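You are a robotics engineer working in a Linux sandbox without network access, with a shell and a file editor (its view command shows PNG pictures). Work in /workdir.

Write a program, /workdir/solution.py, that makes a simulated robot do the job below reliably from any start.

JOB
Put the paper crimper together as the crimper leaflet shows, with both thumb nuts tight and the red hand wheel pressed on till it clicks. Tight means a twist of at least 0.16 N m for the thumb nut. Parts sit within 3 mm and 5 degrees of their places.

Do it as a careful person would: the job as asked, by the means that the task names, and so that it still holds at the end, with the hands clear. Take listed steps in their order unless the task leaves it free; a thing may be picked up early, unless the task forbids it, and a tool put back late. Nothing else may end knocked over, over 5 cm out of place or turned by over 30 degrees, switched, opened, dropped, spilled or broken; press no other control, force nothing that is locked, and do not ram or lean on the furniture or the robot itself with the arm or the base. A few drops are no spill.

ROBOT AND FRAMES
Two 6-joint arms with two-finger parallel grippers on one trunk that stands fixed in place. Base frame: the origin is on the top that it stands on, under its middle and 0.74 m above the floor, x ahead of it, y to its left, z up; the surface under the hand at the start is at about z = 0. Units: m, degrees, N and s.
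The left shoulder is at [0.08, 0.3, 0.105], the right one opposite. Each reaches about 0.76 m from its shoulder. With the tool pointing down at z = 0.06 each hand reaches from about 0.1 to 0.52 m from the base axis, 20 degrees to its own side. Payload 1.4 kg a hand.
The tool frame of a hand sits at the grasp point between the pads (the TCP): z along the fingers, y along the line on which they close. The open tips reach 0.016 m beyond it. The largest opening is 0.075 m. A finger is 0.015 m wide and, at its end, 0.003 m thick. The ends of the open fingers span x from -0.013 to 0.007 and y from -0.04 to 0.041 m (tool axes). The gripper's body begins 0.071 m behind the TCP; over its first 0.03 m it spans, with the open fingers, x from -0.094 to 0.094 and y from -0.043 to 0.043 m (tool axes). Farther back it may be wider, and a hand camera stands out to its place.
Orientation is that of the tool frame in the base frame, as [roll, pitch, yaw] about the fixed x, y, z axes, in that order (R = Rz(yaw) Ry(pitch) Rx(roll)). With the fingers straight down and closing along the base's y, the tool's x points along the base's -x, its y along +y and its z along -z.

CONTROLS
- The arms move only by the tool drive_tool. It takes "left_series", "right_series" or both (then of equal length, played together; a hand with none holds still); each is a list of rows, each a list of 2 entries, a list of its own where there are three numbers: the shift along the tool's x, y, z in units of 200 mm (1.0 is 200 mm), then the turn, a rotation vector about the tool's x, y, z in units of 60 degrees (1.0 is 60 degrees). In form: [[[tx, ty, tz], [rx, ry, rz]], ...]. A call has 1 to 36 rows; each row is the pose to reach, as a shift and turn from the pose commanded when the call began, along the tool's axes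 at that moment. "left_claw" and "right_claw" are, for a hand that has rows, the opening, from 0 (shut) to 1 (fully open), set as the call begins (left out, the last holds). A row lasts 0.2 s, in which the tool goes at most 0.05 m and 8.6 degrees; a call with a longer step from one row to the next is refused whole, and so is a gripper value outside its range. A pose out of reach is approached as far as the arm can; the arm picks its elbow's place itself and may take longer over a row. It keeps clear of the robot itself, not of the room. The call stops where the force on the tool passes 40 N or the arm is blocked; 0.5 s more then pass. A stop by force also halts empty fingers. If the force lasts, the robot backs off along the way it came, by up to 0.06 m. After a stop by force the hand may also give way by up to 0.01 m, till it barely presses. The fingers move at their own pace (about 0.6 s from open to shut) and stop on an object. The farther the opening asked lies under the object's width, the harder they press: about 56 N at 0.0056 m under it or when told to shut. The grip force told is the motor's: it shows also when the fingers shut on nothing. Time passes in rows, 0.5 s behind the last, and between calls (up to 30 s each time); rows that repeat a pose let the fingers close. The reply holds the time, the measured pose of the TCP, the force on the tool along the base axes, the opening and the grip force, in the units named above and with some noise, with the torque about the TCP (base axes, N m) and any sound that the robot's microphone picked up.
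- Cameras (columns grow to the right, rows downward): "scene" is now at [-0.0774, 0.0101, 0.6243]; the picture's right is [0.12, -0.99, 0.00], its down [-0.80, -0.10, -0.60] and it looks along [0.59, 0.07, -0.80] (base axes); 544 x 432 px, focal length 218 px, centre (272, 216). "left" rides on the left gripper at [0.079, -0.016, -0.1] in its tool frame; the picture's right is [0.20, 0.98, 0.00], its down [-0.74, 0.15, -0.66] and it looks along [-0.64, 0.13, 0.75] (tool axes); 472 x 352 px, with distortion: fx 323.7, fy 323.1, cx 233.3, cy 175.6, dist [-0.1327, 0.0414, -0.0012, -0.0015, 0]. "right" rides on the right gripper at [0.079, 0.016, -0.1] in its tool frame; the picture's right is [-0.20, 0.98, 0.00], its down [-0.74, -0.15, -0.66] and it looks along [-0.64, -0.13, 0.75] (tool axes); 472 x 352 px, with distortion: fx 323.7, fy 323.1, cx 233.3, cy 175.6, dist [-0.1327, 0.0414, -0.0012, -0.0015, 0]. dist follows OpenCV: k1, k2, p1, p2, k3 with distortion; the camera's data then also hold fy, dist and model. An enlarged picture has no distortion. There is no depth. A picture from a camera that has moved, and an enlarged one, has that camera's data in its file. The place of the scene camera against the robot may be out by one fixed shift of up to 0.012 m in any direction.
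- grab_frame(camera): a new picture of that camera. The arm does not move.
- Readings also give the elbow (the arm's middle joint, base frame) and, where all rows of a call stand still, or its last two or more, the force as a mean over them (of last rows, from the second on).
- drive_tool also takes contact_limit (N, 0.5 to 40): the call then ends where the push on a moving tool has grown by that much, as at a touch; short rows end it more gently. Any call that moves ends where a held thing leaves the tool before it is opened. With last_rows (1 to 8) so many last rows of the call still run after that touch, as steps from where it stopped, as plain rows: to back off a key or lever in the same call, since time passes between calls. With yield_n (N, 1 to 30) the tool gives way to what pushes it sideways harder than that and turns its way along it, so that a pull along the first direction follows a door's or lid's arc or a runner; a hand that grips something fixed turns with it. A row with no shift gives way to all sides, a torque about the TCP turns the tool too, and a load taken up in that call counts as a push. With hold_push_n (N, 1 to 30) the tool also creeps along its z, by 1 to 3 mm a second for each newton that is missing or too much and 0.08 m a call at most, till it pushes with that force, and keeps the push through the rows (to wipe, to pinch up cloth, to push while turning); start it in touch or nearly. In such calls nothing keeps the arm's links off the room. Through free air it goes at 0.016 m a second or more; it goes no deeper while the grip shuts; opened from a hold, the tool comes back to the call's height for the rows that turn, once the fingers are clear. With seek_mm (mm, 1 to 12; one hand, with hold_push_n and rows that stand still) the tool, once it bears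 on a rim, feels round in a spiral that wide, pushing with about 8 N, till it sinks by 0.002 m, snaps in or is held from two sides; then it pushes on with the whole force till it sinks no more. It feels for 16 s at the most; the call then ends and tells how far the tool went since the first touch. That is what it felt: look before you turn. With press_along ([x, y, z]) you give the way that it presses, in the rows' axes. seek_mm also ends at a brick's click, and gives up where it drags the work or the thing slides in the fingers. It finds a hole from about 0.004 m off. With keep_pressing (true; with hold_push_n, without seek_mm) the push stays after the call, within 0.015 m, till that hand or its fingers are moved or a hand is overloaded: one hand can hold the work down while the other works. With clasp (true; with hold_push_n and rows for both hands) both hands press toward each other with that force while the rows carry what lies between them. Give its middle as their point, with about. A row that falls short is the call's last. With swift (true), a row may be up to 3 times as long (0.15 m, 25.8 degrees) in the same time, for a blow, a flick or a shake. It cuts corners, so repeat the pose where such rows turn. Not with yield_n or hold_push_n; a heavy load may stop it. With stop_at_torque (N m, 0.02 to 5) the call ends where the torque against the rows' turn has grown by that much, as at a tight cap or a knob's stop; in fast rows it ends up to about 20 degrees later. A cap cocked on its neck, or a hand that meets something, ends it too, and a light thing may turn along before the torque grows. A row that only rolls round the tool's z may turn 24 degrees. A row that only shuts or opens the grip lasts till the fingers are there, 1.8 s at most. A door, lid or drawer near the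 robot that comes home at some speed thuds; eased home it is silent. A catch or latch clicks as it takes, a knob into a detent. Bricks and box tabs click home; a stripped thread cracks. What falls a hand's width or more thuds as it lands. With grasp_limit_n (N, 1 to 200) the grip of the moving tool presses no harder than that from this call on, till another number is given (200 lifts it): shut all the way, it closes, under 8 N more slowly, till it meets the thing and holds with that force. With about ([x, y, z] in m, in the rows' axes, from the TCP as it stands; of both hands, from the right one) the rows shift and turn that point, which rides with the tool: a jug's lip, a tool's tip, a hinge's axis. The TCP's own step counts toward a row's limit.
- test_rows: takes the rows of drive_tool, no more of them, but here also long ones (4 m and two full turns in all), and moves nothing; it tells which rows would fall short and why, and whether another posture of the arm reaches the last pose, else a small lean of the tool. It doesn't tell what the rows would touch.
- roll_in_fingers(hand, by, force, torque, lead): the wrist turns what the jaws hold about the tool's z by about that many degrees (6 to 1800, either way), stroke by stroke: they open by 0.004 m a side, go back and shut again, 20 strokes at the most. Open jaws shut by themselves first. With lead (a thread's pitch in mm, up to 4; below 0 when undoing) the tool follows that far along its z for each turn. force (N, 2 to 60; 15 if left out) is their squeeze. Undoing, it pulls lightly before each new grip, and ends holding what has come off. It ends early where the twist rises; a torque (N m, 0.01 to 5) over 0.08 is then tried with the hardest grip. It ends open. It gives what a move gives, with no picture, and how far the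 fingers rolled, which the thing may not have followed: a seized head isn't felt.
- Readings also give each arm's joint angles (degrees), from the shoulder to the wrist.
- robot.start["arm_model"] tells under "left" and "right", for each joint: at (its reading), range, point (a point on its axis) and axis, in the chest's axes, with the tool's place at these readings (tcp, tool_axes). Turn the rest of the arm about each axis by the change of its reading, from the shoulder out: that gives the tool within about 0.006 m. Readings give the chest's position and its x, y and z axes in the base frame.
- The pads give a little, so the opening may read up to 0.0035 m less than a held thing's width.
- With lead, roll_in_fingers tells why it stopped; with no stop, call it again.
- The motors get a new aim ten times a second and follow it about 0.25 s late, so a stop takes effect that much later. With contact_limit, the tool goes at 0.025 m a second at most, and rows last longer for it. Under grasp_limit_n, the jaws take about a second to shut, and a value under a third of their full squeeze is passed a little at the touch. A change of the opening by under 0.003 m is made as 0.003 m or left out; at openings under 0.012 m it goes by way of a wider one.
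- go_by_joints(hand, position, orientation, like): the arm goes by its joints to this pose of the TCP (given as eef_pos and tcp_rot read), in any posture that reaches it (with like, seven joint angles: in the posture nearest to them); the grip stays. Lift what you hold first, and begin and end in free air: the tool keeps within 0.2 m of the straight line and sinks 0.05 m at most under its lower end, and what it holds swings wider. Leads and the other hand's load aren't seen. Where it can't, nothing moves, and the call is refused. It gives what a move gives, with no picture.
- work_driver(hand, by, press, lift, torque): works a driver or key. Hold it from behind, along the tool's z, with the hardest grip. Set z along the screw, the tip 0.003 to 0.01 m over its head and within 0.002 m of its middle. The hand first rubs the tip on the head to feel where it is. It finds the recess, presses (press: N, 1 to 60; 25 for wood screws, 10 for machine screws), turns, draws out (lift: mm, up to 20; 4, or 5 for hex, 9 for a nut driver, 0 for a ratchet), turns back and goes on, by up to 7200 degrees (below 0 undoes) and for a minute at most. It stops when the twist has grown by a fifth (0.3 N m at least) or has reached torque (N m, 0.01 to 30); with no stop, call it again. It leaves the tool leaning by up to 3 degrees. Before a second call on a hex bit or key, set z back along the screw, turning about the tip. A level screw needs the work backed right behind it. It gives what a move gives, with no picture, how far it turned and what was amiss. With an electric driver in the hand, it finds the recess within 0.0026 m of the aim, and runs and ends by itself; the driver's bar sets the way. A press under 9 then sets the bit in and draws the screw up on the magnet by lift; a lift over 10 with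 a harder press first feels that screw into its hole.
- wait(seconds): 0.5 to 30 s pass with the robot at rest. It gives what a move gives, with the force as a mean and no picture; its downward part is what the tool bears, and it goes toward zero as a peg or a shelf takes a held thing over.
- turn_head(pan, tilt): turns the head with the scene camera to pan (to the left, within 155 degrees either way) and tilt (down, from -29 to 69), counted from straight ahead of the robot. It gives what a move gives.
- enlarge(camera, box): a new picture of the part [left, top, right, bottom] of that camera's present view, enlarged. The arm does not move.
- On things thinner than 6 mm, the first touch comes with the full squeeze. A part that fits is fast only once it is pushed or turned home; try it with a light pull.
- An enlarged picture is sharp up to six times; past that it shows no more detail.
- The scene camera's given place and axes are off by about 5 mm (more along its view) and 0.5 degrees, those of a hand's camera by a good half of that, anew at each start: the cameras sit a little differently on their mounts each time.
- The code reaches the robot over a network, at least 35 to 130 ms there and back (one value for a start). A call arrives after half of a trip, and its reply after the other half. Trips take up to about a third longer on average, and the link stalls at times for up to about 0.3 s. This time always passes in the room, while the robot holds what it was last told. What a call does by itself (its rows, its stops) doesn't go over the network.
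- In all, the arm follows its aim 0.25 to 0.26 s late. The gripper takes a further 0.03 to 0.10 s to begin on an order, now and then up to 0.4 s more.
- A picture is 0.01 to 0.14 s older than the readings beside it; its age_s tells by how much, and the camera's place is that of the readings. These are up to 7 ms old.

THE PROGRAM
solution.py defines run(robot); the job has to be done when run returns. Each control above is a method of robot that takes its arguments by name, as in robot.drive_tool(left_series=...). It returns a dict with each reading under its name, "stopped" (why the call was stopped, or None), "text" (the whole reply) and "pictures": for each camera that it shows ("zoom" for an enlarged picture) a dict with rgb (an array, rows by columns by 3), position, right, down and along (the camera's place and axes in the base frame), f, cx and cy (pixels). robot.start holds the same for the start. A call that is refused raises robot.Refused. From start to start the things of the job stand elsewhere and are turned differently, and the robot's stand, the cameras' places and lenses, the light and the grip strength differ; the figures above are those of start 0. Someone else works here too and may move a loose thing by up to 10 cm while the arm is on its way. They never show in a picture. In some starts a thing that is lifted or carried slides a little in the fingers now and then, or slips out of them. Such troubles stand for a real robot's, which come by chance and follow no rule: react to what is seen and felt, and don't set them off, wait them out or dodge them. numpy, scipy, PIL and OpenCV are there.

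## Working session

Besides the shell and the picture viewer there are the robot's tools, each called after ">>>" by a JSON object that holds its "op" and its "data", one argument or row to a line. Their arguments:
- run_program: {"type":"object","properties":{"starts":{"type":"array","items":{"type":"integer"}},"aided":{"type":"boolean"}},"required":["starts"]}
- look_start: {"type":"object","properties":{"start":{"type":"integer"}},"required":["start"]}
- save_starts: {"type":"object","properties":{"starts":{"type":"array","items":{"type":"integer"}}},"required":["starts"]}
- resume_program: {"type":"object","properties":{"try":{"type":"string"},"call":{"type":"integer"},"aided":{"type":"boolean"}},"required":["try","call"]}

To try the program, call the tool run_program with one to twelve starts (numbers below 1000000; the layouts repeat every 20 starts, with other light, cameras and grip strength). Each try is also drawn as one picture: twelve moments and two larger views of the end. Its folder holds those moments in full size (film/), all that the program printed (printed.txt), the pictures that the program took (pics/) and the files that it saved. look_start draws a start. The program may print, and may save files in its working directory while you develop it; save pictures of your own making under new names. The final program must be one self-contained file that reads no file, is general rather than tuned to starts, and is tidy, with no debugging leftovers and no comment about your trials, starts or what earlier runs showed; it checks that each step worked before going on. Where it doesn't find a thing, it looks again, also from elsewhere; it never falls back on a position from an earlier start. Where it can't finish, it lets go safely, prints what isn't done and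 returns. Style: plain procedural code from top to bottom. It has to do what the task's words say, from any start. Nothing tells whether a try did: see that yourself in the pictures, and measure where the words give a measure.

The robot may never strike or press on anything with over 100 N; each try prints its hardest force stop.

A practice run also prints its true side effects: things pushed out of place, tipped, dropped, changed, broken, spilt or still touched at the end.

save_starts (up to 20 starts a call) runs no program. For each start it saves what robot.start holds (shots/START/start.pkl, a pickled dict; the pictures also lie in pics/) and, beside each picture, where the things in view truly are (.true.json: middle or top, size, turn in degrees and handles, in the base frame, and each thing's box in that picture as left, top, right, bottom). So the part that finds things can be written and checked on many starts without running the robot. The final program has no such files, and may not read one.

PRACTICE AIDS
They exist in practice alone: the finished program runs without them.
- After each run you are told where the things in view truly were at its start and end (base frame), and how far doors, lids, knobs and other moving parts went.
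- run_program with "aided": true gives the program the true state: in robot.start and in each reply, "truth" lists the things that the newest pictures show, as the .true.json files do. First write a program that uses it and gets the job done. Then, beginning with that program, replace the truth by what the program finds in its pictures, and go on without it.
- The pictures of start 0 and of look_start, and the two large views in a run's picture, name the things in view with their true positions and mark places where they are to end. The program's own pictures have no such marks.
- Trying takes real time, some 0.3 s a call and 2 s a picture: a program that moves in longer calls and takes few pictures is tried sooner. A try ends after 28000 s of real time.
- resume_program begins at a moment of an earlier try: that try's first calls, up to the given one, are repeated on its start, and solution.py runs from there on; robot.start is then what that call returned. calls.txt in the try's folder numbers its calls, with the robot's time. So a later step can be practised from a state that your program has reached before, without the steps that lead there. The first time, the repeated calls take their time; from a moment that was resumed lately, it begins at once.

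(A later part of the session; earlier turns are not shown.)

```bash
cd /workdir && cat src/70*.py src/75*.py src/80*.py; cat exp/dbg.py
```

```text
# ---------------------------------------------------------------- taking a part

def calibrate(cell, arm):
    """Learns the arm's errors by looks at the stand from well clear of it."""
    found = 0
    for x, y, z, heading in ((-30, 190, 150, 80), (-110, 100, 140, 35), (20, 180, 110, 100), (-70, 170, 170, 60)):
        goal = pose(np.array([x, y * arm.side, z]) * MM, hand_axes(-heading * arm.side, 22))
        if found < 3 and travel(cell, arm, cell.stand.pose @ goal):
            found += locate_hand(cell, arm)
    return found > 0


def squared(T):
    """A part's pose in the tool once the pads have centred it and turned it flat against them."""
    axis = T[:3, np.abs(T[1, :3]).argmax()]
    return pose(T[:3, 3] * [1, 0, 1], spin(np.cross(axis * np.sign(axis[1]), Y)) @ T[:3, :3])


def play_of(arm, part, size):
    """How far a part may be from its supposed pose; between the pads it can hardly shift across or turn against them."""
    if arm.held is not part:
        return looseness(part, 1.5 * size, 2 * size)
    across = part.frame.pose[1, :3] ** 2
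    return looseness(part, size * (1.5 - 1.1 * across), size * (0.5 + 2.5 * across))


def look(cell, arm, part, points):
    """Fits the hand and the part to pictures from the hand's and the scene camera; tells whether they bear it out."""
    views, others = [photo(cell, arm), photo(cell, arm, points), photo(cell, None, points)], surroundings(cell)
    held = arm.held is part
    nodes, before = (arm.tool, part.frame, cell.stand), (true_pose(arm, arm.q), part.frame.pose, cell.stand.pose)
    for size in (1, 2.5):
        arm.tool.pose, part.frame.pose, cell.stand.pose = before[0], squared(before[1]) if held else before[1], before[2]
        hand, own = (arm.tool, size * spread(2.5, 0.7)), (part.frame, play_of(arm, part, size))
        if size > 1:
            fit(views[:1], cell.fixture + [part.thing] * (not held), others, [hand], rough=True)
            fit(views[::2], [part.thing], others, [own], rough=True)
        free, things = [hand, own, (cell.stand, sliding(0.3, 0.2))], cell.fixture + [part.thing]
        cover = fit(views, things, others, free, rounds=(14, 9, 5, 3), coarse=views[::2])
        (share, count), (fixed_share, fixed_count) = (support(views[:2], group, others) for group in ([part.thing], cell.fixture))
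        if share > 0.65 and count > 30 and (fixed_share > 0.5 or fixed_count < 80):
            learn_pose(arm, cover)
            if not held:
                part.frame.pose = true_pose(arm, arm.q) @ inverse(arm.tool.pose) @ part.frame.pose
            arm.tool.pose = true_pose(arm, arm.q)
            return True
    for node, T in zip(nodes, before):
        node.pose = T
    return False


def look_at(cell, arm, part):
    return look(cell, arm, part, around(world(part.frame)[:3, 3], part.radius + 0.012))


def sight(cell, arm, part):
    """Looks at a lying part from close by; where it isn't as supposed, searches the hand's view for it."""
    if not look_at(cell, arm, part):
        locate_hand(cell, arm)
        part.known = search(cell, part, photo(cell, arm), arm) and look_at(cell, arm, part)
    if part.known and part.form is WHEEL:
        face_by_bore(photo(cell, arm), part, surroundings(cell))
    return part.known


def is_near(part, T, shift, tilt):
    """Whether the part lies within so many mm and degrees of the pose; a turn about its own axis doesn't count."""
    miss = own_gap(T, world(part.frame))
    return np.linalg.norm(miss[:3]) < shift * MM and np.linalg.norm(miss[3:] * (1 - part.round_about)) < tilt * DEG


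def holds(arm):
    return arm.held is not None and -5 * MM < arm.opening - arm.width < 3 * MM


def is_empty(arm):
    return arm.opening < 3 * MM


def close_on(cell, way):
    """Shuts the fingers; the part then rides on the tool."""
    arm, part = way.arm, way.part
    drive(cell, arm, [arm.command] * 3, grasp_limit_n=200, **claw(arm, 0))
    arm.held, arm.width, arm.touching = part, way.grip.width, True
    part.frame.pose, part.frame.parent = squared(inverse(arm.tool.pose) @ part.frame.pose @ way.take.twin), arm.tool


def release(arm):
    if arm.held:
        arm.held.frame.pose, arm.held.frame.parent, arm.held = world(arm.held.frame), None, None


def let_go(cell, arm, opening):
    release(arm)
    set_opening(cell, arm, opening)


def withdraw(cell, arm, by):
    slide(cell, arm, shifted(arm.tool.pose, by))
    arm.touching = False


def take(cell, way):
    """Comes down on the part, looking at each stage, and grips it; tells whether the hand holds it."""
    arm, part, hold = way.arm, way.part, way.take.twin @ way.grip.pose
    if not travel(cell, arm, shifted(way.start @ hold, HOVER * Z), **claw(arm, way.take.opening)):
        return False
    for rise in (0.35 * HOVER, 0, None):
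        if not (sight(cell, arm, part) and is_near(part, way.start, 9, 8)):
            return False
        if rise is not None and slide(cell, arm, shifted(part.frame.pose @ hold, rise * Z))["stopped"]:
            arm.snags.append(way.start @ hold)
            return False
    settle(cell, arm, np.eye(4), part.frame.pose @ hold, spread((1.5, 1.5, 1.2), 2.5), 3)
    close_on(cell, way)
    if not holds(arm):
        let_go(cell, arm, way.take.opening)
        arm.snags.append(way.start @ hold)
        arm.touching = part.known = False
    return holds(arm)


def lay_down(cell, arm, T, opening):
    """Sets the held part down softly at this pose; tells whether it got there in the hand."""
    part = arm.held
    if not travel(cell, arm, shifted(T, HOVER * Z) @ inverse(part.frame.pose)):
        return False
    for rise in (12 * MM, 4 * MM, -2.5 * MM):
        if is_empty(arm):
            return False
        look_at(cell, arm, part)
        arm.touching = rise < 0
        if slide(cell, arm, shifted(T, rise * Z) @ inverse(part.frame.pose), 0.004)["stopped"]:
            break
    let_go(cell, arm, opening)
    withdraw(cell, arm, HOVER * Z)
    sight(cell, arm, part)
    return True


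def free_hand(cell, way):
    """A part still in the hand goes back to where it lay on the table, or else to a free spot; a lost one is forgotten."""
    arm, part = way.arm, way.part
    if arm.held and not is_empty(arm):
        things, stages = obstacles(cell, part), stages_of(cell, part, part.rests)
        for route in [lift_route(way.start)] * int(way.start[2, 3] < 0.04) + [routes[0] for routes in stages]:
            put = cleared(arm, part, way.grip, route, things)
            if put and (lay_down(cell, arm, route.poses[0] @ put.twin, put.opening) or is_empty(arm)):
                break
    if arm.held:
        let_go(cell, arm, way.take.opening)
        arm.touching = part.known = False


# ---------------------------------------------------------------- fitting a part

def key_of(step):
    return pose(step.key @ step.twin[:3, :3])


def miss_of(cell, step, part, height=0.0):
    return own_gap(world(part.frame) @ key_of(step), seat_of(cell, step, height) @ key_of(step))


def height_of(cell, step, part):
    return (seat_of(cell, step) - world(part.frame))[:3, 3] @ cell.stand.pose[:3, :3] @ step.way


def is_in_line(cell, step, part, height=0.0):
    """Whether the part, as last seen, is well within 3 mm and 5 degrees of the pose at this height before its seat."""
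    return any(is_near(part, seat_of(cell, step, height) @ S, 2.6, 4) for S in part.twins)


def has_entered(cell, step, part):
    height = height_of(cell, step, part)
    return -4 * MM < height < step.entry - MM and is_in_line(cell, step, part, height)


def look_at_fit(cell, arm, step):
    mouth = (seat_of(cell, step, step.entry) @ key_of(step))[:3, 3]
    return look(cell, arm, arm.held, np.vstack([carry(world(arm.held.frame), arm.held.form.corners), around(mouth, 0.025)]))


def align(cell, arm, step, height):
    """Looks and nudges till the held part is in line with its seat, at this height before it."""
    part, arm.touching = arm.held, height < step.entry
    for _ in range(3 if arm.touching else 8):
        if not (holds(arm) and look_at_fit(cell, arm, step)):
            return False
        miss = miss_of(cell, step, part, height)
        if (np.abs(miss) < step.tolerance).all():
            break
        if np.linalg.norm(miss[:3]) > 6 * MM:
            if slide(cell, arm, seat_of(cell, step, height + 1.5 * MM) @ inverse(part.frame.pose))["stopped"]:
                return False
        settle(cell, arm, part.frame.pose @ key_of(step), seat_of(cell, step, height) @ key_of(step), 0.75 * step.tolerance,
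               2 if arm.touching else 6)
    return True


def push(cell, arm, step):
    """Leads the aligned part toward its seat in short moves, and stops where it makes no headway."""
    part, left, arm.touching = arm.held, np.inf, True
    first = np.r_[(GAP + 3 * MM) * step.way @ step.twin[:3, :3], 0, 0, 0]
    nudge(cell, arm, part.frame.pose @ key_of(step), first, step.tolerance * np.r_[1, 1, 1, 3, 3, 3])
    while holds(arm):
        before, left = left, height_of(cell, step, part)
        if before - left < 2 * MM or left < step.stop - 0.5 * MM:
            break
        slide(cell, arm, seat_of(cell, step, max(left - 0.01, step.stop - 2.5 * MM)) @ inverse(part.frame.pose), 0.004)


def back_off(cell, arm, step, by):
    slide(cell, arm, shifted(arm.tool.pose, -by * cell.stand.pose[:3, :3] @ step.way))


def insert(cell, arm, step):
    """Slides the held part in as far as its stop; where it catches, backs off a little, aligns it anew and pushes again."""
    part, height = arm.held, step.entry + GAP
    ready = has_entered(cell, step, part) or (travel(cell, arm, seat_of(cell, step, height + 0.012) @ inverse(part.frame.pose))
                                              and align(cell, arm, step, height))
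    for _ in range(6):
        if ready:
            push(cell, arm, step)
        if not (ready and holds(arm)):
            return False
        look_at_fit(cell, arm, step)
        if height_of(cell, step, part) < step.stop + min(2 * MM, 0.6 * (step.entry - step.stop)):
            return True
        height = min(height_of(cell, step, part), step.entry) + GAP
        back_off(cell, arm, step, GAP)
        ready = align(cell, arm, step, height)
    return False


# ---------------------------------------------------------------- screwing a nut down

THREAD, NUT_WIDTH = 1.0 * MM, 26 * MM
FREE_LAG, TIGHT = 0.9, 3.5


def on_nut(cell, step, hold, height, by):
    """The tool's pose on the nut at this height before its seat, turned by so many degrees about the stud."""
    return seat_of(cell, step, height) @ pose(axes=turn(Z, by)) @ hold


def stroke_ends(cell, arm, step, hold, opening):
    """How far the hand can turn about the stud each way."""
    things, ends = obstacles(cell, step.part), []
    for way in (1, -1):
        free = 0
        for by in way * np.arange(5, 91, 5):
            T = on_nut(cell, step, hold, 0, by)
            slack = min(leeway(arm.chain, readings_for(arm, shifted(T, rise * Z))) for rise in (0, step.stop))
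            if slack < 6 or hand_clearance(arm, T, opening, things) < MM:
                break
            free = by
        ends.append(free)
    return ends


def turn_of(cell, arm, step, hold):
    return own_gap(seat_of(cell, step), arm.tool.pose @ inverse(hold))[5] / DEG


def twist(cell, arm, step, hold, height, to, pace, **options):
    """Turns the hand about the stud, pace degrees a row; returns by how many degrees it ends short of a clockwise turn."""
    start = turn_of(cell, arm, step, hold)
    turns = np.linspace(start, to, int(abs(to - start) / pace) + 2)[1:]
    path = [readings_for(arm, on_nut(cell, step, hold, height, by)) for by in turns]
    follow(cell, arm, [within_limits(arm, q) for q in path if q is not None], swift=pace > 8, **options)
    return turn_of(cell, arm, step, hold) - to


def stroke(cell, arm, step, hold, height, end, strain):
    """Grips the nut and turns it: in one go, or near the plate and under strain in short pieces. Returns the new strain.

    The strain sums up how much more the hand lags than it does in a free turn; each degree of lag stands for 0.15 N m.
    """
    grip = dict(pause=6, grasp_limit_n=35, **claw(arm, 0))
    if height > 0.3 * MM and strain < 0.5:
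        sink = 2 * MM if height > step.stop - 0.5 * MM else 0.3 * MM
        return np.clip(twist(cell, arm, step, hold, height - sink, end, 12, stop_at_torque=0.3, **grip) - FREE_LAG, 0, 1)
    for to in np.arange(turn_of(cell, arm, step, hold) - 12, end, -12):
        lag, grip = twist(cell, arm, step, hold, height - 0.3 * MM, to, 6, **grip), {}
        if arm.opening < NUT_WIDTH - 6 * MM:
            break
        strain = max(strain + min(lag - FREE_LAG, 1.5), 0)
        if strain > TIGHT:
            break
    return strain


def screw(cell, way, step):
    """Turns the nut down its stud stroke by stroke till it is tight on the plate; tells whether it is."""
    arm, nut, hold, opening = way.arm, way.part, way.grip.pose, way.put.opening
    top, bottom = stroke_ends(cell, arm, step, hold, opening)
    height, unseen, strain = height_of(cell, step, nut), 0, 0
    for _ in range(int(4000 / max(top - bottom, 60))):
        start, arm.touching = turn_of(cell, arm, step, hold), True
        strain = stroke(cell, arm, step, hold, height, bottom + 6, strain)
        end, gripped = turn_of(cell, arm, step, hold), arm.opening > NUT_WIDTH - 6 * MM
        height, unseen = max(height - THREAD * (start - end) / 360, 0), unseen + start - end
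        release(arm)
        arm.touching = False
        twist(cell, arm, step, hold, height, end if strain > TIGHT else top, 18, pause=3, **claw(arm, opening))
        if strain > TIGHT or unseen > 500 or not gripped:
            nut.frame.pose = seat_of(cell, step, height)
            if look_at(cell, arm, nut):
                height, unseen = height_of(cell, step, nut), 0
            elif not gripped:
                return False
        if strain > TIGHT and height < 1.5 * MM:
            return True
        if strain > TIGHT or not gripped:
            strain = 1
    return False


# ---------------------------------------------------------------- pressing the wheel on

def brace(cell, arm):
    """Sets the fingertips against the outside of the left post; tells whether they got there."""
    goal = cell.stand.pose @ pose(np.array([0, 62, 58]) * MM, hand_axes(-90, 55)) @ pose(np.array([5.8, 0, -16]) * MM)
    if not travel(cell, arm, shifted(goal, 0.022 * cell.stand.pose[:3, 1]), **claw(arm, 24 * MM)):
        return False
    locate_hand(cell, arm)
    arm.touching = True
    return not slide(cell, arm, goal)["stopped"]


def press(cell, arm):
    """Presses the wheel on ever harder, with the other hand against the stand, till a click is heard."""
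    along, other = cell.stand.pose[:3, 1], other_arm(cell, arm)
    braced = brace(cell, other)
    for force in (14, 20, 26, 31, 35) if braced else (14, 18):
        if braced:
            lean(cell, other, -max(8, force - 13) * along)
        if lean(cell, arm, force * along)["stopped"] or cell.clicked:
            break
    for one, force in ((arm, 10), (other, 0), (arm, 0)):
        lean(cell, one, force * along)
    withdraw(cell, other, 0.025 * along)
    park(cell, other)
    return cell.clicked


# ---------------------------------------------------------------- the job

def get_ready(cell):
    """Finds the board, from other head angles if need be, and learns the arms' errors; tells whether that worked."""
    found = find_board(cell, cell.robot.start["pictures"]["scene"])
    for arm in cell.arms:
        mounted = learn_mount(cell, arm)
        park(cell, arm)
        if not mounted:
            learn_mount(cell, arm)
    for pan, tilt in ((0, 54), (-15, 50), (15, 50)):
        if not found:
            call(cell, "turn_head", pan=pan, tilt=tilt)
            picture = call(cell, "grab_frame", camera="scene")["pictures"]["scene"]
            cell.eye.pose, cell.stand.pose, cell.stand.parent = camera_pose(picture), np.eye(4), cell.board
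            found = find_board(cell, picture)
    if found:
        survey(cell, cell.parts)
        for arm in cell.arms:
            calibrate(cell, arm)
            park(cell, arm)
        hunt(cell, cell.parts)
    return found


def hunt(cell, parts, least=SURE):
    """Searches the board and the table round it with the hands' cameras till these parts are known."""
    for x, y, z, heading in ((110, 130, 120, 90), (-110, 150, 120, 90), (30, 300, 130, 90), (0, 200, 150, 0)):
        for arm in cell.arms:
            missing = [part for part in parts if not part.known]
            goal = pose(np.array([x, y * arm.side, z]) * MM, hand_axes(-heading * arm.side, 5))
            if missing and travel(cell, arm, cell.board.pose @ goal, **claw(arm, FULL_OPENING)):
                locate_hand(cell, arm)
                view = photo(cell, arm)
                for part in missing:
                    search(cell, part, view, arm, least)
            park(cell, arm)


def next_move(cell, step):
    """Looks for the step's part, ever more thoroughly, and plans the next move with it; None if there is none."""
    parts = [step.part] if step.part else [part for part in cell.parts if part.name == step.name and not part.placed]
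    for arm in cell.arms:
        park(cell, arm)
    for height in (0, step.stop, step.entry) if step.part else ():
        if not step.part.known:
            shows_at(cell, step.part, seat_of(cell, step, height))
    for look_for, least in ((survey, SURE), (hunt, SURE), (survey, LIKELY), (hunt, LIKELY)):
        look_for(cell, parts, least)
        way = choose(cell, step, [part for part in parts if part.known])
        if way:
            return way
        forget_snags(cell)
    return None


def check_seat(cell, arm, step):
    """Draws the open hand back and looks whether the part stays in its seat."""
    part = step.part
    part.frame.pose = seat_of(cell, step) if height_of(cell, step, part) < 4 * MM else part.frame.pose
    for by in (step.entry + 0.012 if step.name.endswith("roller") else 0.028, 0.015):
        back_off(cell, arm, step, by)
        arm.touching = False
        if look_at(cell, arm, part):
            return is_in_line(cell, step, part)
    park(cell, arm)
    return shows_at(cell, part, seat_of(cell, step))


def fit_part(cell, way, step):
    """Puts the held part in and fastens it; tells whether it ends in its seat."""
    arm, part = way.arm, way.part
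    step.part, step.twin = part, way.put.twin
    done = insert(cell, arm, step)
    if done and part.form is NUT:
        done = screw(cell, way, step)
    elif done and part.form is WHEEL:
        done = press(cell, arm)
    if arm.held and not done:
        if arm.touching and holds(arm):
            back_off(cell, arm, step, max(step.entry + 0.015 - height_of(cell, step, part), GAP))
        arm.touching = False
        return False
    let_go(cell, arm, way.put.opening)
    return check_seat(cell, arm, step) and done


def carry_out(cell, step):
    """Does one step of the leaflet, beginning anew where a part is missed, lost or won't go in."""
    cell.clicked = False
    forget_snags(cell)
    for _ in range(12):
        way = next_move(cell, step)
        if way is None:
            return False
        arm, part = way.arm, way.part
        if take(cell, way):
            if not has_entered(cell, step, part):
                withdraw(cell, arm, HOVER * Z)
            if holds(arm) and not way.direct:
                lay_down(cell, arm, way.goal @ way.put.twin, way.put.opening)
            elif holds(arm) and fit_part(cell, way, step):
                part.frame.pose, part.frame.parent = inverse(cell.stand.pose) @ part.frame.pose, cell.stand
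                part.placed = True
                return True
        free_hand(cell, way)
    return False


def run(robot):
    cell, steps = make_cell(robot), make_steps()
    try:
        if get_ready(cell):
            while steps and carry_out(cell, steps[0]):
                steps.pop(0)
    except robot.Refused as refusal:
        print("A move was refused:", refusal)
    for arm in cell.arms:
        if arm.held:
            let_go(cell, arm, arm.opening + 0.012)
        park(cell, arm)
    print("Not done: " + ", ".join(step.label for step in steps) + "." if steps else "The crimper is put together.")


import pickle, time
np.set_printoptions(precision=2,suppress=True,linewidth=170)
U=np.r_[[1000]*3,[57.3]*3]
def draw(view,things,others=(),s=1.25):
    im=cv2.resize(np.ascontiguousarray(view.rgb[:,:,::-1]).astype(np.uint8),None,fx=s,fy=s,interpolation=cv2.INTER_CUBIC)
    for th in things:
        l=outline(view,th,others)
        for (u,v),r in zip(l.uv*s,l.rim): im[int(v),int(u)]=(0,0,255) if r else (255,0,0);im[int(v),int(u)-1]=(0,255,255)
    return im
LIMIT=[1e9];PICS=[];NP=[0];LAST=[None]
def log(*a):
    print(*a)
def fm(v,n=1): return '['+' '.join(f'%.{n}f'%x for x in v)+']'
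_call=call;NC=[0]
def call(cell,control,**k):
    r=_call(cell,control,**k);NC[0]+=1;LAST[0]=r
    if NC[0]>LIMIT[0]: log('>>>','ABORT',False,'c%d'%NC[0],'real 0');raise SystemExit
    if control=='test_rows' and 'every row' not in r['text']: log('   t',NC[0],r['text'][:200])
    if control=='enlarge':
        p=dict(r['pictures']['zoom']);p['rgb']=cv2.imencode('.jpg',p['rgb'],[1,96,cv2.IMWRITE_JPEG_SAMPLING_FACTOR,cv2.IMWRITE_JPEG_SAMPLING_FACTOR_444])[1];PICS.append(p);del PICS[:-6]
    if r.get('stopped') or r.get('sound') or 'microphone' in r.get('text','') or 'heard' in r.get('text',''): log('   !',NC[0],control,r.get('stopped'),[l for l in r['text'].split('\n') if 'micro' in l or 'heard' in l or 'sound' in l])
    return r
_photo=photo;VIEWS=[]
def photo(*a):
    v=_photo(*a);VIEWS.append(v);del VIEWS[:-3];return v
import io
FORMS={id(v):k for k,v in list(globals().items()) if isinstance(v,Record)}
FORMS.update({id(f):'%s[%d]'%(n,i) for n in('FINGERS','KNUCKLES') for i,f in enumerate(globals()[n])});FORMS.update({id(f):'PALMS[%d]'%k for k,f in PALMS.items()})
def dumps(cell,x):
    class P(pickle.Pickler):
        def persistent_id(s,o): return 'None' if o is cell.robot or (isinstance(o,Record) and hasattr(o,'chroma')) else FORMS.get(id(o))
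    f=io.BytesIO();P(f).dump(x);return f.getvalue()
def loads(b):
    class P(pickle.Unpickler):
        def persistent_load(s,n): return eval(n)
    return P(io.BytesIO(b)).load()
_look=look
def look(cell,arm,part,points,*a):
    T0=true_pose(arm,arm.q);P0=part.frame.pose;t=time.time()
    st=dumps(cell,(cell,arm,part,points,a));del PICS[:]
    ok=_look(cell,arm,part,points,*a);NP[0]+=1;pickle.dump((st,PICS),open('L%03d.pkl'%NP[0],'wb'));o=surroundings(cell)
    sp=[support([v],[part.thing],o) for v in VIEWS];ss=support(VIEWS[:2],cell.fixture,o)
    W=inverse(cell.stand.pose)@world(part.frame)
    log(' L%d c%d'%(NP[0],NC[0]),part.name[:5],'ok' if ok else 'FAIL','sup',' '.join('%.2f/%d'%x for x in sp+[ss]),'dT',fm(gap(T0,arm.tool.pose)*U),'dP',fm(own_gap(P0,part.frame.pose)*U),'at',fm(gap(np.eye(4),W)*U))
    ims=[draw(v,cell.fixture+[part.thing],o,1.25) for v in VIEWS];h=min(i.shape[0] for i in ims)
    cv2.imwrite('L%03d.jpg'%NP[0],np.hstack([i[(i.shape[0]-h)//2:][:h] for i in ims]))
    return ok
_nudge=nudge
def nudge(cell,arm,key,miss,tol,**k):
    q=arm.q;T=true_pose(arm,q)@key;r=_nudge(cell,arm,key,miss,tol,**k)
    log('   n',fm(miss*U),'got',fm(own_gap(T,true_pose(arm,arm.q)@key)*U),'dq',fm((arm.q-q)/DEG));return r
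_slide=slide
def slide(cell,arm,T,*a,**k):
    T0=true_pose(arm,arm.q);r=_slide(cell,arm,T,*a,**k)
    log('   s',fm(gap(T0,T)[:3]*1e3),'short',fm(gap(arm.tool.pose,T)*U),'F',fm(r[arm.name+'_ft_force'],0),'w %.1f'%(arm.opening*1e3));return r
def keep(cell,name,*extra):
    open(name+'.pkl','wb').write(dumps(cell,(cell,NC[0],NP[0],extra)));log('== kept',name,'at call',NC[0])
def restore(robot,path):
    cell,NC[0],NP[0],extra=loads(open(path,'rb').read());cell.robot=robot
    for p,n in zip(cell.parts,make_parts()): p.grips,p.rests,p.twins=n.grips,n.rests,n.twins
    return cell,extra
import sys
def trace(name,show=lambda *a,**k:''):
    f=globals()[name]
    def g(*a,**k):
        t=time.process_time();r=f(*a,**k)
        log('>',name,'c%d'%NC[0],show(r,*a,**k),'cpu%.0f'%(time.process_time()-t));return r
    globals()[name]=g
hp=lambda T:'%.0f/%.0f'%(np.arctan2(-T[0,1],T[1,1])/DEG,np.arctan2(-T[2,0],-T[2,2])/DEG)
rel=lambda cell,T:fm(gap(np.eye(4),inverse(cell.stand.pose)@T)*U,0)
def wayfm(w,cell,step,*a):
    if not w: return step.label+' NONE'
    return '%s %s %s c%.1f w%.0f %s>%s op %.0f %.0f from %s'%(step.label,'direct' if w.direct else 'stage'+rel(cell,w.goal),w.arm.name,w.cost,w.grip.width*1e3,hp(w.start@w.take.twin@w.grip.pose),hp(w.goal@w.put.twin@w.grip.pose),(w.take.opening-w.grip.width)*1e3,(w.put.opening-w.grip.width)*1e3,rel(cell,w.start))
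if 'carry_out' in globals():
    for n in('find_board','learn_mount','locate_hand','calibrate','take','lay_down','free_hand','insert','screw','press','brace','check_seat','stroke','shows_at','stroke_ends','hunt'): trace(n,lambda r,*a,**k:r)
    trace('choose',wayfm)
    trace('search',lambda r,cell,part,*a:'%s %s %s'%(part.name,part.known,rel(cell,part.frame.pose)))
    trace('twist',lambda r,cell,arm,step,hold,h,to,*a,**k:'h%.1f to %.0f lag %.1f %s M%s F%s w%.1f'%(h*1e3,to,r,'STOP' if LAST[0]['stopped'] else '',fm(LAST[0][arm.name+'_wrist_torque'],2),fm(LAST[0][arm.name+'_ft_force'],0),arm.opening*1e3))
    _search=search
    def search(cell,part,view,arm=None,least=SURE):
        pickle.dump((dumps(cell,(cell,part,arm,least)),NC[0]),open('F%04d.pkl'%NC[0],'wb'));return _search(cell,part,view,arm,least)
    _best_pose=best_pose
    def best_pose(view,part,place,others):
        r=_best_pose(view,part,place,others);log('   b c%d %.2f'%(NC[0],r),fm(gap(np.eye(4),part.frame.pose)*U,0));return r
    _travel=travel
    def travel(cell,arm,goal,**k):
        r=_travel(cell,arm,goal,**k)
        if not r: log('> travel FAILED',arm.name,rel(cell,goal))
        return r
    _carry_out=carry_out
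    def carry_out(cell,step):
        keep(cell,'s%d'%[s.label for s in make_steps()].index(step.label));t=time.time();LIMIT[0]=NC[0]+420;r=_carry_out(cell,step)
        log('>>>',step.label,r,'c%d'%NC[0],'real %.0f'%(time.time()-t));return r
    _print=print;LOG=[None]
    def log(*a):
        if LOG[0] is None: LOG[0]=open('log.txt','w',buffering=1)
        _print(*a,file=LOG[0])
        if a[0]=='>>>' and not a[2]: _print(*a)
```

```bash
cd /workdir && ls runs | tail -8; cat tools/s.sh; cat tools/z.py; cat tools/dev.py; cat tools/sub.py; cat tools/plan_test.py
```

```text
027_start0
028_start0
029_start0
030_start0
031_start1
031_start12
032_start1
032_start12
#!/bin/bash
# summary of runs: tools/s.sh 026
for d in /workdir/runs/$1*; do echo "## $(basename $d): $(grep '^>>>' $d/log.txt | awk '{printf "%s ", ($(NF-3)=="True"?"":"FAIL") $(NF-2)}')"; grep -E 'False|FAIL|NONE|stage|^   !|hunt' $d/log.txt | grep -vE 'torque grew|^> hunt c[0-9]+ None cpu0' | cut -c1-${2:-150} | head -${3:-12}; done
import sys;sys.path.insert(0,'/workdir/tools')
from dev import *
ims=[]
for a in sys.argv[1:]:
    d,k,js=a.split(':');cell,arm,part=relook(d,int(k))
    for j in js:
        v=Record(**vars(VIEWS[int(j)]));v.rgb=255*(v.rgb/255)**.7
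        im=draw(v,cell.fixture+[part.thing],surroundings(cell),1.41);ims.append(im[(im.shape[0]-492)//2:][:492,(im.shape[1]-660)//2:][:,:660])
tile(ims,2)
import sys,pickle,glob,time
for _f in sorted(glob.glob('/workdir/src/[1-8]*.py')): exec(compile(open(_f).read(),_f,'exec'))
np.set_printoptions(precision=2,suppress=True,linewidth=170)
U=np.r_[[1000]*3,[57.3]*3]
def toolpose(rd,h): return pose(rd[h+'_eef_pos'],Rotation.from_euler('xyz',rd[h+'_tcp_rot'],degrees=True).as_matrix())
def draw(view,things,others=(),s=1.25):
    im=cv2.resize(np.ascontiguousarray(view.rgb[:,:,::-1]).astype(np.uint8),None,fx=s,fy=s,interpolation=cv2.INTER_CUBIC)
    for th in things:
        l=outline(view,th,others)
        for (u,v),r in zip(l.uv*s,l.rim): im[int(v),int(u)]=(0,0,255) if r else (255,0,0);im[int(v),int(u)-1]=(0,255,255)
    return im
def tile(ims,cols,out='/workdir/view/a.png'):
    h=max(i.shape[0] for i in ims);w=max(i.shape[1] for i in ims);r=(len(ims)+cols-1)//cols
    M=np.zeros((h*r,w*cols,3),np.uint8)
    for k,i in enumerate(ims): M[k//cols*h:k//cols*h+i.shape[0],k%cols*w:k%cols*w+i.shape[1]]=i
    cv2.imwrite(out,M)
import json
class Mosaic:
    """fake robot: enlarge from a 6x mosaic"""
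    def __init__(s,n):
        s.cell,M,s.full=pickle.load(open(f'/workdir/runs/010_start{n}/mosaic.pkl','rb'))
        f=s.full;s.big=cv2.resize(f['rgb'],None,fx=6,fy=6,interpolation=cv2.INTER_CUBIC);s.n=0
        for b,p in M:
            k=6*f['f']/p['f'];A=np.array([[k,0,6*f['cx']-k*p['cx']+.5*k-.5],[0,k,6*f['cy']-k*p['cy']+.5*k-.5]])
            w=cv2.warpAffine(p['rgb'],A,s.big.shape[1::-1],flags=cv2.INTER_CUBIC);m=cv2.erode(cv2.warpAffine(np.ones(p['rgb'].shape[:2],np.uint8),A,s.big.shape[1::-1]),np.ones((7,7)))>0
            s.big[m]=w[m]
        c=s.cell;c.robot=s;c.clicked=False;c.parts=make_parts();c.board=frame(c.stand.pose);c.fixture=[(form,c.stand) for form in (STAND,MAT,STUDS,RAILS,PEGS)]
        for a in c.arms: a.touching=False;a.snags=[]
        pass;c.room=[(form,c.stand) for form in (RISERS,BOARD,TABLE,LEAFLET)]+c.room[-1:]
        s.truth=json.load(open(glob.glob(f'/workdir/shots/{n}/pics/*scene.true.json')[0]))['things']
    def enlarge(s,camera,box):
        s.n+=1;p=dict(s.full);k=544/(box[2]-box[0]);c=s.big[6*box[1]:6*box[3],6*box[0]:6*box[2]]
        p['rgb']=cv2.resize(c,None,fx=k/6,fy=k/6,interpolation=cv2.INTER_AREA if k<6 else cv2.INTER_CUBIC);p['f']*=k;p['cx']=(p['cx']-box[0])*k;p['cy']=(p['cy']-box[1])*k
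        return {'pictures':{'zoom':p}}
import io
def loads(b):
    class P(pickle.Unpickler):
        def persistent_load(s,n): return eval(n)
    x=P(io.BytesIO(b)).load();x[0].clicked=False
    for a in x[0].arms: a.snags=[]
    return x
def fm(v,n=1): return '['+' '.join(f'%.{n}f'%x for x in v)+']'
VIEWS=[];_photo=photo
def photo(*a):
    v=_photo(*a);VIEWS.append(v);del VIEWS[:-3];return v
class Replay:
    def __init__(s,pics): s.pics=list(pics)
    def enlarge(s,**k):
        p=dict(s.pics.pop(0));p['rgb']=cv2.imdecode(p['rgb'],1);return {'pictures':{'zoom':p}}
def relook(d,k):
    st,pics=pickle.load(open(f'/workdir/runs/{d}/L{k:03d}.pkl','rb'));cell,arm,part,points,a=loads(st);cell.robot=Replay(pics)
    T0=true_pose(arm,arm.q);P0=part.frame.pose;ok=look(cell,arm,part,points,*a);o=surroundings(cell)
    sp=[support([v],[part.thing],o) for v in VIEWS]+[support(VIEWS[:2],cell.fixture,o)];W=inverse(cell.stand.pose)@world(part.frame)
    print(d[-7:],k,part.name[:5],'ok' if ok else 'FAIL',' '.join('%.2f/%d'%x for x in sp),'dT',fm(gap(T0,arm.tool.pose)*U),'dP',fm(own_gap(P0,part.frame.pose)*U),'at',fm(gap(np.eye(4),W)*U))
    return cell,arm,part
def sub(p,a,b,n=1):
    s=open('/workdir/src/'+p).read();assert a in s,(p,a);open('/workdir/src/'+p,'w').write(s.replace(a,b) if n==0 else s.replace(a,b,n))
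def func(p,name,new):
    import re
    s=open('/workdir/src/'+p).read();m=re.search(r'^def %s\(.*?(?=^\S|\Z)'%name,s,re.S|re.M);assert m,name
    old=m.group(0);tail=old[len(old.rstrip('\n')):]
    open('/workdir/src/'+p,'w').write(s.replace(old,(new.strip('\n')+tail) if new.strip() else ''))
import sys;sys.path.insert(0,'/workdir/tools')
from dev import *
cell0,_,_,_=loads(open('/workdir/runs/013_start18/s0.pkl','rb').read())
def test(n):
    m=Mosaic(n);cell=m.cell;cell.room.insert(0,(CHOCKS,cell.stand));cell.stand.parent=None
    for a in cell.arms: a.errors[6:9]=np.r_[cell.stand.pose[:2,3],0]-np.r_[[t for t in m.truth if t['name']=='crimper stand'][0]['centre'][:2],0]
    survey(cell,cell.parts);o=''
    for step in make_steps()[:int(__import__("os").environ.get("N",4))]:
        parts=[p for p in cell.parts if p.name==step.name and p.known and not p.placed]
        for k in range(4):
            t=time.time();way=choose(cell,step,parts)
            if not way: o+='\n  %d %s NONE %d'%(n,step.label,len(parts));break
            A=world(way.part.frame)@way.take.twin@way.grip.pose;B=way.goal@way.put.twin@way.grip.pose
            hp=lambda T:'%.0f/%.0f'%(np.arctan2(-T[0,1],T[1,1])/DEG,np.arctan2(-T[2,0],-T[2,2])/DEG)
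            o+='\n  %d %-12s %s c%.1f w%.0f %s>%s op %.0f %.0f t%.0f'%(n,step.label[:12],way.arm.name[0],way.cost,way.grip.width*1e3,hp(A),hp(B),(way.take.opening-way.grip.width)*1e3,(way.put.opening-way.grip.width)*1e3,time.time()-t)
            way.part.frame.pose=way.goal
            if way.direct: way.part.placed=True;break
            o+=' stage '+fm(carry(inverse(cell.stand.pose),way.goal[:3,3])*1e3,0)
    return o
if __name__=='__main__':
    from multiprocessing import Pool
    print(''.join(Pool(2).map(test,[int(a) for a in sys.argv[1:]])))
```

```bash
cd /workdir && d=$(ls -d runs/032_start12*); awk '/kept s5/,/kept s6/' $d/log.txt | grep -v '^   t' | cut -c1-170 | grep -E 'twist|stroke|>>>|choose| L' | head -120
```

```text
> choose c582 left thumb nut direct left c3.5 w26 -60/20>-30/20 op 16 16 from [140 -35 17 0 0 0] cpu2
 L77 c589 thumb ok sup 1.00/108 0.94/108 0.95/87 0.82/54 dT [-0.9 -1.8 -1.5 -0.0 0.1 -0.2] dP [-0.3 0.9 0.6 0.3 0.4 0.1] at [139.1 -33.8 17.4 0.3 0.4 0.4]
 L78 c593 thumb ok sup 0.99/108 0.94/108 0.98/54 0.95/37 dT [1.7 1.0 0.1 0.1 -0.2 0.1] dP [-1.2 -1.1 0.8 -0.4 0.1 -0.1] at [137.9 -35.2 18.1 -0.1 0.4 0.2]
 L79 c597 thumb ok sup 0.95/108 0.94/108 0.96/38 0.88/34 dT [-0.0 -0.2 -0.1 -0.0 0.0 0.0] dP [0.3 0.7 -0.0 0.2 -0.1 -0.2] at [138.1 -34.5 18.1 0.1 0.3 -0.1]
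 L80 c608 thumb ok sup 0.97/83 0.99/78 0.97/60 0.85/264 dT [-0.5 0.2 0.2 0.1 -0.0 -0.1] dP [1.5 -0.1 -0.8 0.0 0.1 0.0] at [18.7 56.2 143.8 0.1 -0.7 -30.0]
 L81 c616 thumb ok sup 0.99/80 0.99/78 0.88/44 0.88/316 dT [-0.4 0.7 0.3 0.1 0.1 -0.0] dP [0.4 0.0 -0.3 -0.1 -0.5 0.0] at [17.1 55.3 128.4 0.8 -0.1 -37.8]
 L82 c620 thumb ok sup 0.95/80 0.94/84 0.96/45 0.89/330 dT [-0.3 0.1 0.8 -0.1 0.1 0.0] dP [0.2 0.1 -0.1 -0.0 -1.1 -0.0] at [16.6 55.4 122.9 0.7 0.1 -38.0]
> stroke_ends c620 [np.int64(70), np.int64(-90)] cpu0
> twist c621 h3.9 to -84 lag -0.4  M[0.03 -0.22 -0.02] F[1 -0 0] w24.1 cpu0
> stroke c621 0.0 cpu0
> twist c622 h5.7 to 70 lag -0.3  M[-0.05 -0.01 -0.04] F[-2 2 -2] w42.2 cpu0
> twist c623 h3.7 to -84 lag 0.2  M[0.03 0.11 0.04] F[-1 1 -0] w24.1 cpu0
> stroke c623 0.0 cpu0
> twist c624 h5.3 to 70 lag 0.2  M[-0.03 0.05 -0.01] F[-0 2 -2] w42.2 cpu0
> twist c625 h5.0 to -84 lag 0.3  M[0.03 0.20 0.03] F[0 1 -0] w24.5 cpu0
> stroke c625 0.0 cpu0
> twist c626 h4.9 to 70 lag 0.1  M[0.01 0.01 0.00] F[-1 1 -1] w41.5 cpu0
> twist c627 h4.6 to -84 lag 0.2  M[0.06 0.17 0.04] F[-3 1 1] w24.8 cpu0
> stroke c627 0.0 cpu0
> twist c628 h4.4 to 70 lag 0.1  M[-0.02 0.00 -0.01] F[-1 1 -1] w41.8 cpu0
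 L83 c631 thumb ok sup 0.92/108 0.98/108 0.95/94 0.84/143 dT [-0.4 0.4 0.1 -0.0 0.0 0.1] dP [-0.0 -0.4 -0.2 -0.1 0.4 -0.1] at [16.6 54.7 121.2 -0.0 0.4 -30.0]
> twist c632 h3.9 to -84 lag 0.2  M[0.14 0.19 0.04] F[-1 -0 -1] w24.8 cpu0
> stroke c632 0.0 cpu0
> twist c633 h3.8 to 70 lag 0.1  M[-0.03 0.01 -0.03] F[-2 3 -2] w41.8 cpu0
> twist c634 h3.5 to -84 lag 0.2  M[0.17 0.09 0.06] F[0 -1 1] w24.5 cpu0
> stroke c634 0.0 cpu0
> twist c635 h3.3 to 70 lag 0.2  M[0.04 -0.01 -0.01] F[0 -1 -0] w41.5 cpu0
> twist c636 h3.0 to -84 lag 0.2  M[0.07 0.17 0.05] F[1 -0 -0] w24.5 cpu0
> stroke c636 0.0 cpu0
> twist c637 h2.9 to 70 lag -0.0  M[-0.05 0.02 -0.05] F[-3 5 -3] w42.5 cpu0
> twist c638 h2.6 to -84 lag 0.6  M[0.07 0.21 0.11] F[-0 0 -0] w24.1 cpu0
> stroke c638 0.0 cpu0
> twist c639 h2.5 to 70 lag 0.4  M[0.00 0.02 0.00] F[0 -0 1] w42.2 cpu0
 L84 c642 thumb ok sup 0.88/109 0.96/109 0.98/93 0.83/147 dT [-0.6 0.0 0.1 -0.0 0.1 -0.0] dP [-0.2 -0.2 -0.1 0.2 0.3 -0.0] at [16.6 54.9 119.3 0.3 0.3 -30.0]
> twist c643 h2.0 to -84 lag 0.4  M[-0.07 -0.03 0.12] F[-2 1 1] w24.1 cpu0
> stroke c643 0.0 cpu0
> twist c644 h1.9 to 70 lag 0.2  M[-0.05 0.03 -0.01] F[-0 2 -1] w42.2 cpu0
> twist c645 h1.6 to -84 lag 0.4  M[0.16 0.30 0.06] F[2 -2 0] w24.1 cpu0
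> stroke c645 0.0 cpu0
> twist c646 h1.5 to 70 lag 0.3  M[0.01 0.00 -0.03] F[-0 1 -0] w42.2 cpu0
> twist c647 h1.2 to -84 lag 0.6  M[0.13 0.28 0.10] F[-2 0 0] w24.5 cpu0
> stroke c647 0.0 cpu0
> twist c648 h1.1 to 70 lag -0.0  M[0.04 0.02 -0.05] F[-1 2 -1] w42.5 cpu0
> twist c649 h0.8 to -84 lag 0.1  M[0.02 0.19 0.05] F[-0 0 1] w24.5 cpu0
> stroke c649 0.0 cpu0
> twist c650 h0.6 to 70 lag 0.1  M[-0.06 0.03 -0.02] F[-3 3 -2] w41.5 cpu0
 L85 c653 thumb ok sup 0.92/109 0.93/109 1.00/94 0.86/140 dT [0.0 0.4 0.2 -0.0 0.0 0.1] dP [-0.2 -0.3 -0.0 -0.1 0.0 -0.0] at [16.6 54.8 117.6 -0.1 0.0 -30.0]
> twist c654 h0.3 to -84 lag -0.0  M[-0.03 -0.02 0.00] F[-1 0 0] w24.8 cpu0
> stroke c654 0.0 cpu0
> twist c655 h0.2 to 70 lag 0.2  M[-0.02 -0.02 -0.03] F[-2 1 -1] w41.8 cpu0
> twist c656 h-0.1 to 58 lag 0.7  M[-0.26 -0.09 0.06] F[2 -2 1] w24.8 cpu0
> twist c657 h-0.1 to 46 lag 0.2  M[-0.31 -0.17 0.04] F[-0 1 -0] w24.8 cpu0
> twist c658 h-0.1 to 34 lag 0.2  M[-0.23 -0.09 0.02] F[2 -1 1] w24.8 cpu0
> twist c659 h-0.1 to 22 lag 0.3  M[-0.01 -0.01 0.06] F[-1 0 -0] w24.8 cpu0
> twist c660 h-0.1 to 10 lag -0.1  M[0.05 -0.10 -0.01] F[1 -1 0] w24.8 cpu0
> twist c661 h-0.1 to -2 lag 0.4  M[-0.08 -0.07 0.07] F[0 -0 1] w24.8 cpu0
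> twist c662 h-0.1 to -14 lag 0.3  M[-0.07 0.03 0.06] F[1 0 0] w24.8 cpu0
> twist c663 h-0.1 to -26 lag 0.5  M[0.01 0.13 0.03] F[-0 0 0] w24.8 cpu0
> twist c664 h-0.1 to -38 lag 0.2  M[0.04 0.03 0.08] F[-1 1 -0] w24.8 cpu0
> twist c665 h-0.1 to -50 lag 0.2  M[0.06 0.04 0.03] F[-0 0 1] w24.8 cpu0
> twist c666 h-0.1 to -62 lag 0.2  M[0.04 0.01 0.02] F[-1 -0 0] w24.8 cpu0
> twist c667 h-0.1 to -74 lag 0.0  M[0.09 0.04 0.03] F[-1 0 -0] w24.8 cpu0
> stroke c667 0 cpu0
> twist c668 h0.0 to 70 lag 0.2  M[0.02 0.01 -0.03] F[-0 1 -0] w41.8 cpu0
> twist c669 h-0.3 to 58 lag 0.8  M[-0.12 0.00 0.01] F[0 -0 -0] w24.5 cpu0
> twist c670 h-0.3 to 46 lag 0.4  M[-0.21 -0.14 0.06] F[1 -1 1] w24.5 cpu0
> twist c671 h-0.3 to 34 lag 0.3  M[-0.18 -0.04 0.02] F[2 -3 2] w24.5 cpu0
> twist c672 h-0.3 to 22 lag 0.5  M[-0.17 0.00 0.00] F[-2 2 -0] w24.5 cpu0
> twist c673 h-0.3 to 10 lag 0.4  M[-0.21 0.02 0.06] F[1 -1 0] w24.5 cpu0
> twist c674 h-0.3 to -2 lag 0.3  M[-0.11 -0.04 0.00] F[1 -1 0] w24.5 cpu0
> twist c675 h-0.3 to -14 lag 0.3  M[-0.06 -0.03 0.04] F[1 -1 -0] w24.5 cpu0
> twist c676 h-0.3 to -26 lag 0.3  M[0.07 0.04 0.01] F[1 0 1] w24.5 cpu0
> twist c677 h-0.3 to -38 lag 0.5  M[0.11 0.03 0.08] F[-0 -0 1] w24.5 cpu0
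> twist c678 h-0.3 to -50 lag 0.8  M[0.06 -0.05 0.16] F[-3 0 0] w24.5 cpu0
> twist c679 h-0.3 to -62 lag 1.2  M[0.06 -0.37 0.21] F[-4 -0 0] w24.5 cpu0
> twist c680 h-0.3 to -74 lag 1.9  M[0.01 0.16 0.25] F[-4 -0 1] w24.1 cpu0
> stroke c680 1.3622844726247907 cpu0
> twist c681 h0.0 to 70 lag 0.1  M[-0.02 -0.03 -0.04] F[1 -0 0] w42.2 cpu0
> twist c682 h-0.3 to 58 lag 2.9  M[-0.14 -0.01 0.44] F[3 -4 2] w24.5 cpu0
> twist c683 h-0.3 to 46 lag 1.6  M[0.23 0.21 0.26] F[2 -3 1] w24.8 cpu0
> stroke c683 3.5820143782976603 cpu0
> twist c684 h0.0 to 48 lag -0.2  M[0.03 0.02 0.00] F[0 -0 0] w41.8 cpu0
 L86 c687 thumb ok sup 0.97/108 0.95/108 0.98/110 0.80/89 dT [0.3 1.3 0.4 0.1 -0.0 0.1] dP [-0.5 -0.7 0.0 -0.4 0.5 0.1] at [16.0 54.6 117.0 -0.3 0.6 -29.8]
 L87 c692 thumb ok sup 0.90/108 0.95/108 0.97/110 0.82/108 dT [0.1 0.4 -0.2 0.0 0.1 0.0] dP [-0.7 -1.0 0.2 -0.3 0.7 0.1] at [15.7 54.6 117.2 -0.1 0.8 -30.0]
>>> left thumb nut True c692 real 464
```

```bash
cd /workdir && ls runs/032_start12 | grep -vE '^(L|F)[0-9]' ; for d in runs/032_start1 runs/032_start12; do echo $d; grep -E 'twist|>>>' $d/log.txt | grep -B7 '>>>.*nut' | cut -c1-120; done
```

```text
calls.txt
film
film.png
log.txt
pics
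printed.txt
s0.pkl
s1.pkl
s2.pkl
s3.pkl
s4.pkl
s5.pkl
s6.pkl
s7.pkl
solution.py
runs/032_start1
> twist c739 h-0.3 to -50 lag 1.7  M[0.07 -0.03 0.25] F[1 -2 -0] w24.4 cpu0
> twist c740 h-0.3 to -62 lag 1.3  M[-0.02 0.08 0.15] F[-1 0 -0] w24.7 cpu0
> twist c741 h-0.3 to -74 lag 1.6  M[0.06 -0.13 0.24] F[-2 1 -0] w24.1 cpu0
> twist c742 h0.0 to 70 lag 0.1  M[-0.03 0.02 -0.04] F[0 -0 -0] w42.1 cpu0
> twist c743 h-0.3 to 58 lag 1.6  M[-0.10 -0.05 0.16] F[-0 1 -0] w24.7 cpu0
> twist c744 h-0.3 to 46 lag 1.6  M[-0.02 -0.07 0.17] F[-0 -1 0] w24.2 cpu0
> twist c745 h0.0 to 48 lag 0.3  M[0.01 -0.02 0.01] F[-3 4 -4] w42.1 cpu0
>>> left thumb nut True c753 real 421
--
> twist c857 h-0.3 to -62 lag 1.3  M[0.13 0.06 0.20] F[2 2 2] w24.2 cpu0
> twist c858 h-0.3 to -74 lag 1.7  M[-0.22 0.06 0.22] F[1 -1 -0] w24.1 cpu0
> twist c859 h0.0 to 70 lag -0.1  M[-0.02 -0.05 -0.05] F[-2 -1 -2] w42.1 cpu0
> twist c860 h-0.3 to 58 lag 1.0  M[0.03 -0.03 0.12] F[-1 0 0] w24.6 cpu0
> twist c861 h-0.3 to 46 lag 1.8  M[-0.04 -0.17 0.26] F[-0 -0 -0] w24.1 cpu0
> twist c862 h-0.3 to 34 lag 2.5  M[-0.20 0.02 0.34] F[2 2 1] w24.3 cpu0
> twist c863 h0.0 to 36 lag 0.0  M[0.01 -0.10 -0.01] F[-2 -1 -2] w42.3 cpu0
>>> right thumb nut True c871 real 445
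runs/032_start12
> twist c678 h-0.3 to -50 lag 0.8  M[0.06 -0.05 0.16] F[-3 0 0] w24.5 cpu0
> twist c679 h-0.3 to -62 lag 1.2  M[0.06 -0.37 0.21] F[-4 -0 0] w24.5 cpu0
> twist c680 h-0.3 to -74 lag 1.9  M[0.01 0.16 0.25] F[-4 -0 1] w24.1 cpu0
> twist c681 h0.0 to 70 lag 0.1  M[-0.02 -0.03 -0.04] F[1 -0 0] w42.2 cpu0
> twist c682 h-0.3 to 58 lag 2.9  M[-0.14 -0.01 0.44] F[3 -4 2] w24.5 cpu0
> twist c683 h-0.3 to 46 lag 1.6  M[0.23 0.21 0.26] F[2 -3 1] w24.8 cpu0
> twist c684 h0.0 to 48 lag -0.2  M[0.03 0.02 0.00] F[0 -0 0] w41.8 cpu0
>>> left thumb nut True c692 real 464
--
> twist c821 h0.8 to -84 lag 0.9  M[0.20 -0.06 0.05] F[-0 -0 -1] w24.1 cpu0
> twist c822 h0.6 to 90 lag 0.1  M[0.01 0.02 -0.02] F[2 3 2] w42.2 cpu0
> twist c823 h0.3 to -84 lag 1.2 STOP M[-0.02 -0.02 -0.02] F[0 0 -1] w0.0 cpu0
> twist c824 h0.1 to 90 lag -0.9  M[-0.02 -0.01 -0.07] F[-1 1 -1] w42.5 cpu0
> twist c828 h0.5 to 77 lag 3.0  M[0.03 -0.24 0.41] F[-0 -0 0] w24.1 cpu0
> twist c829 h0.5 to 65 lag 2.7  M[-0.02 0.18 0.43] F[1 1 1] w24.8 cpu0
> twist c830 h0.7 to 68 lag -0.0  M[0.00 -0.06 0.05] F[-1 -1 -1] w41.8 cpu0
>>> right thumb nut True c838 real 501
```

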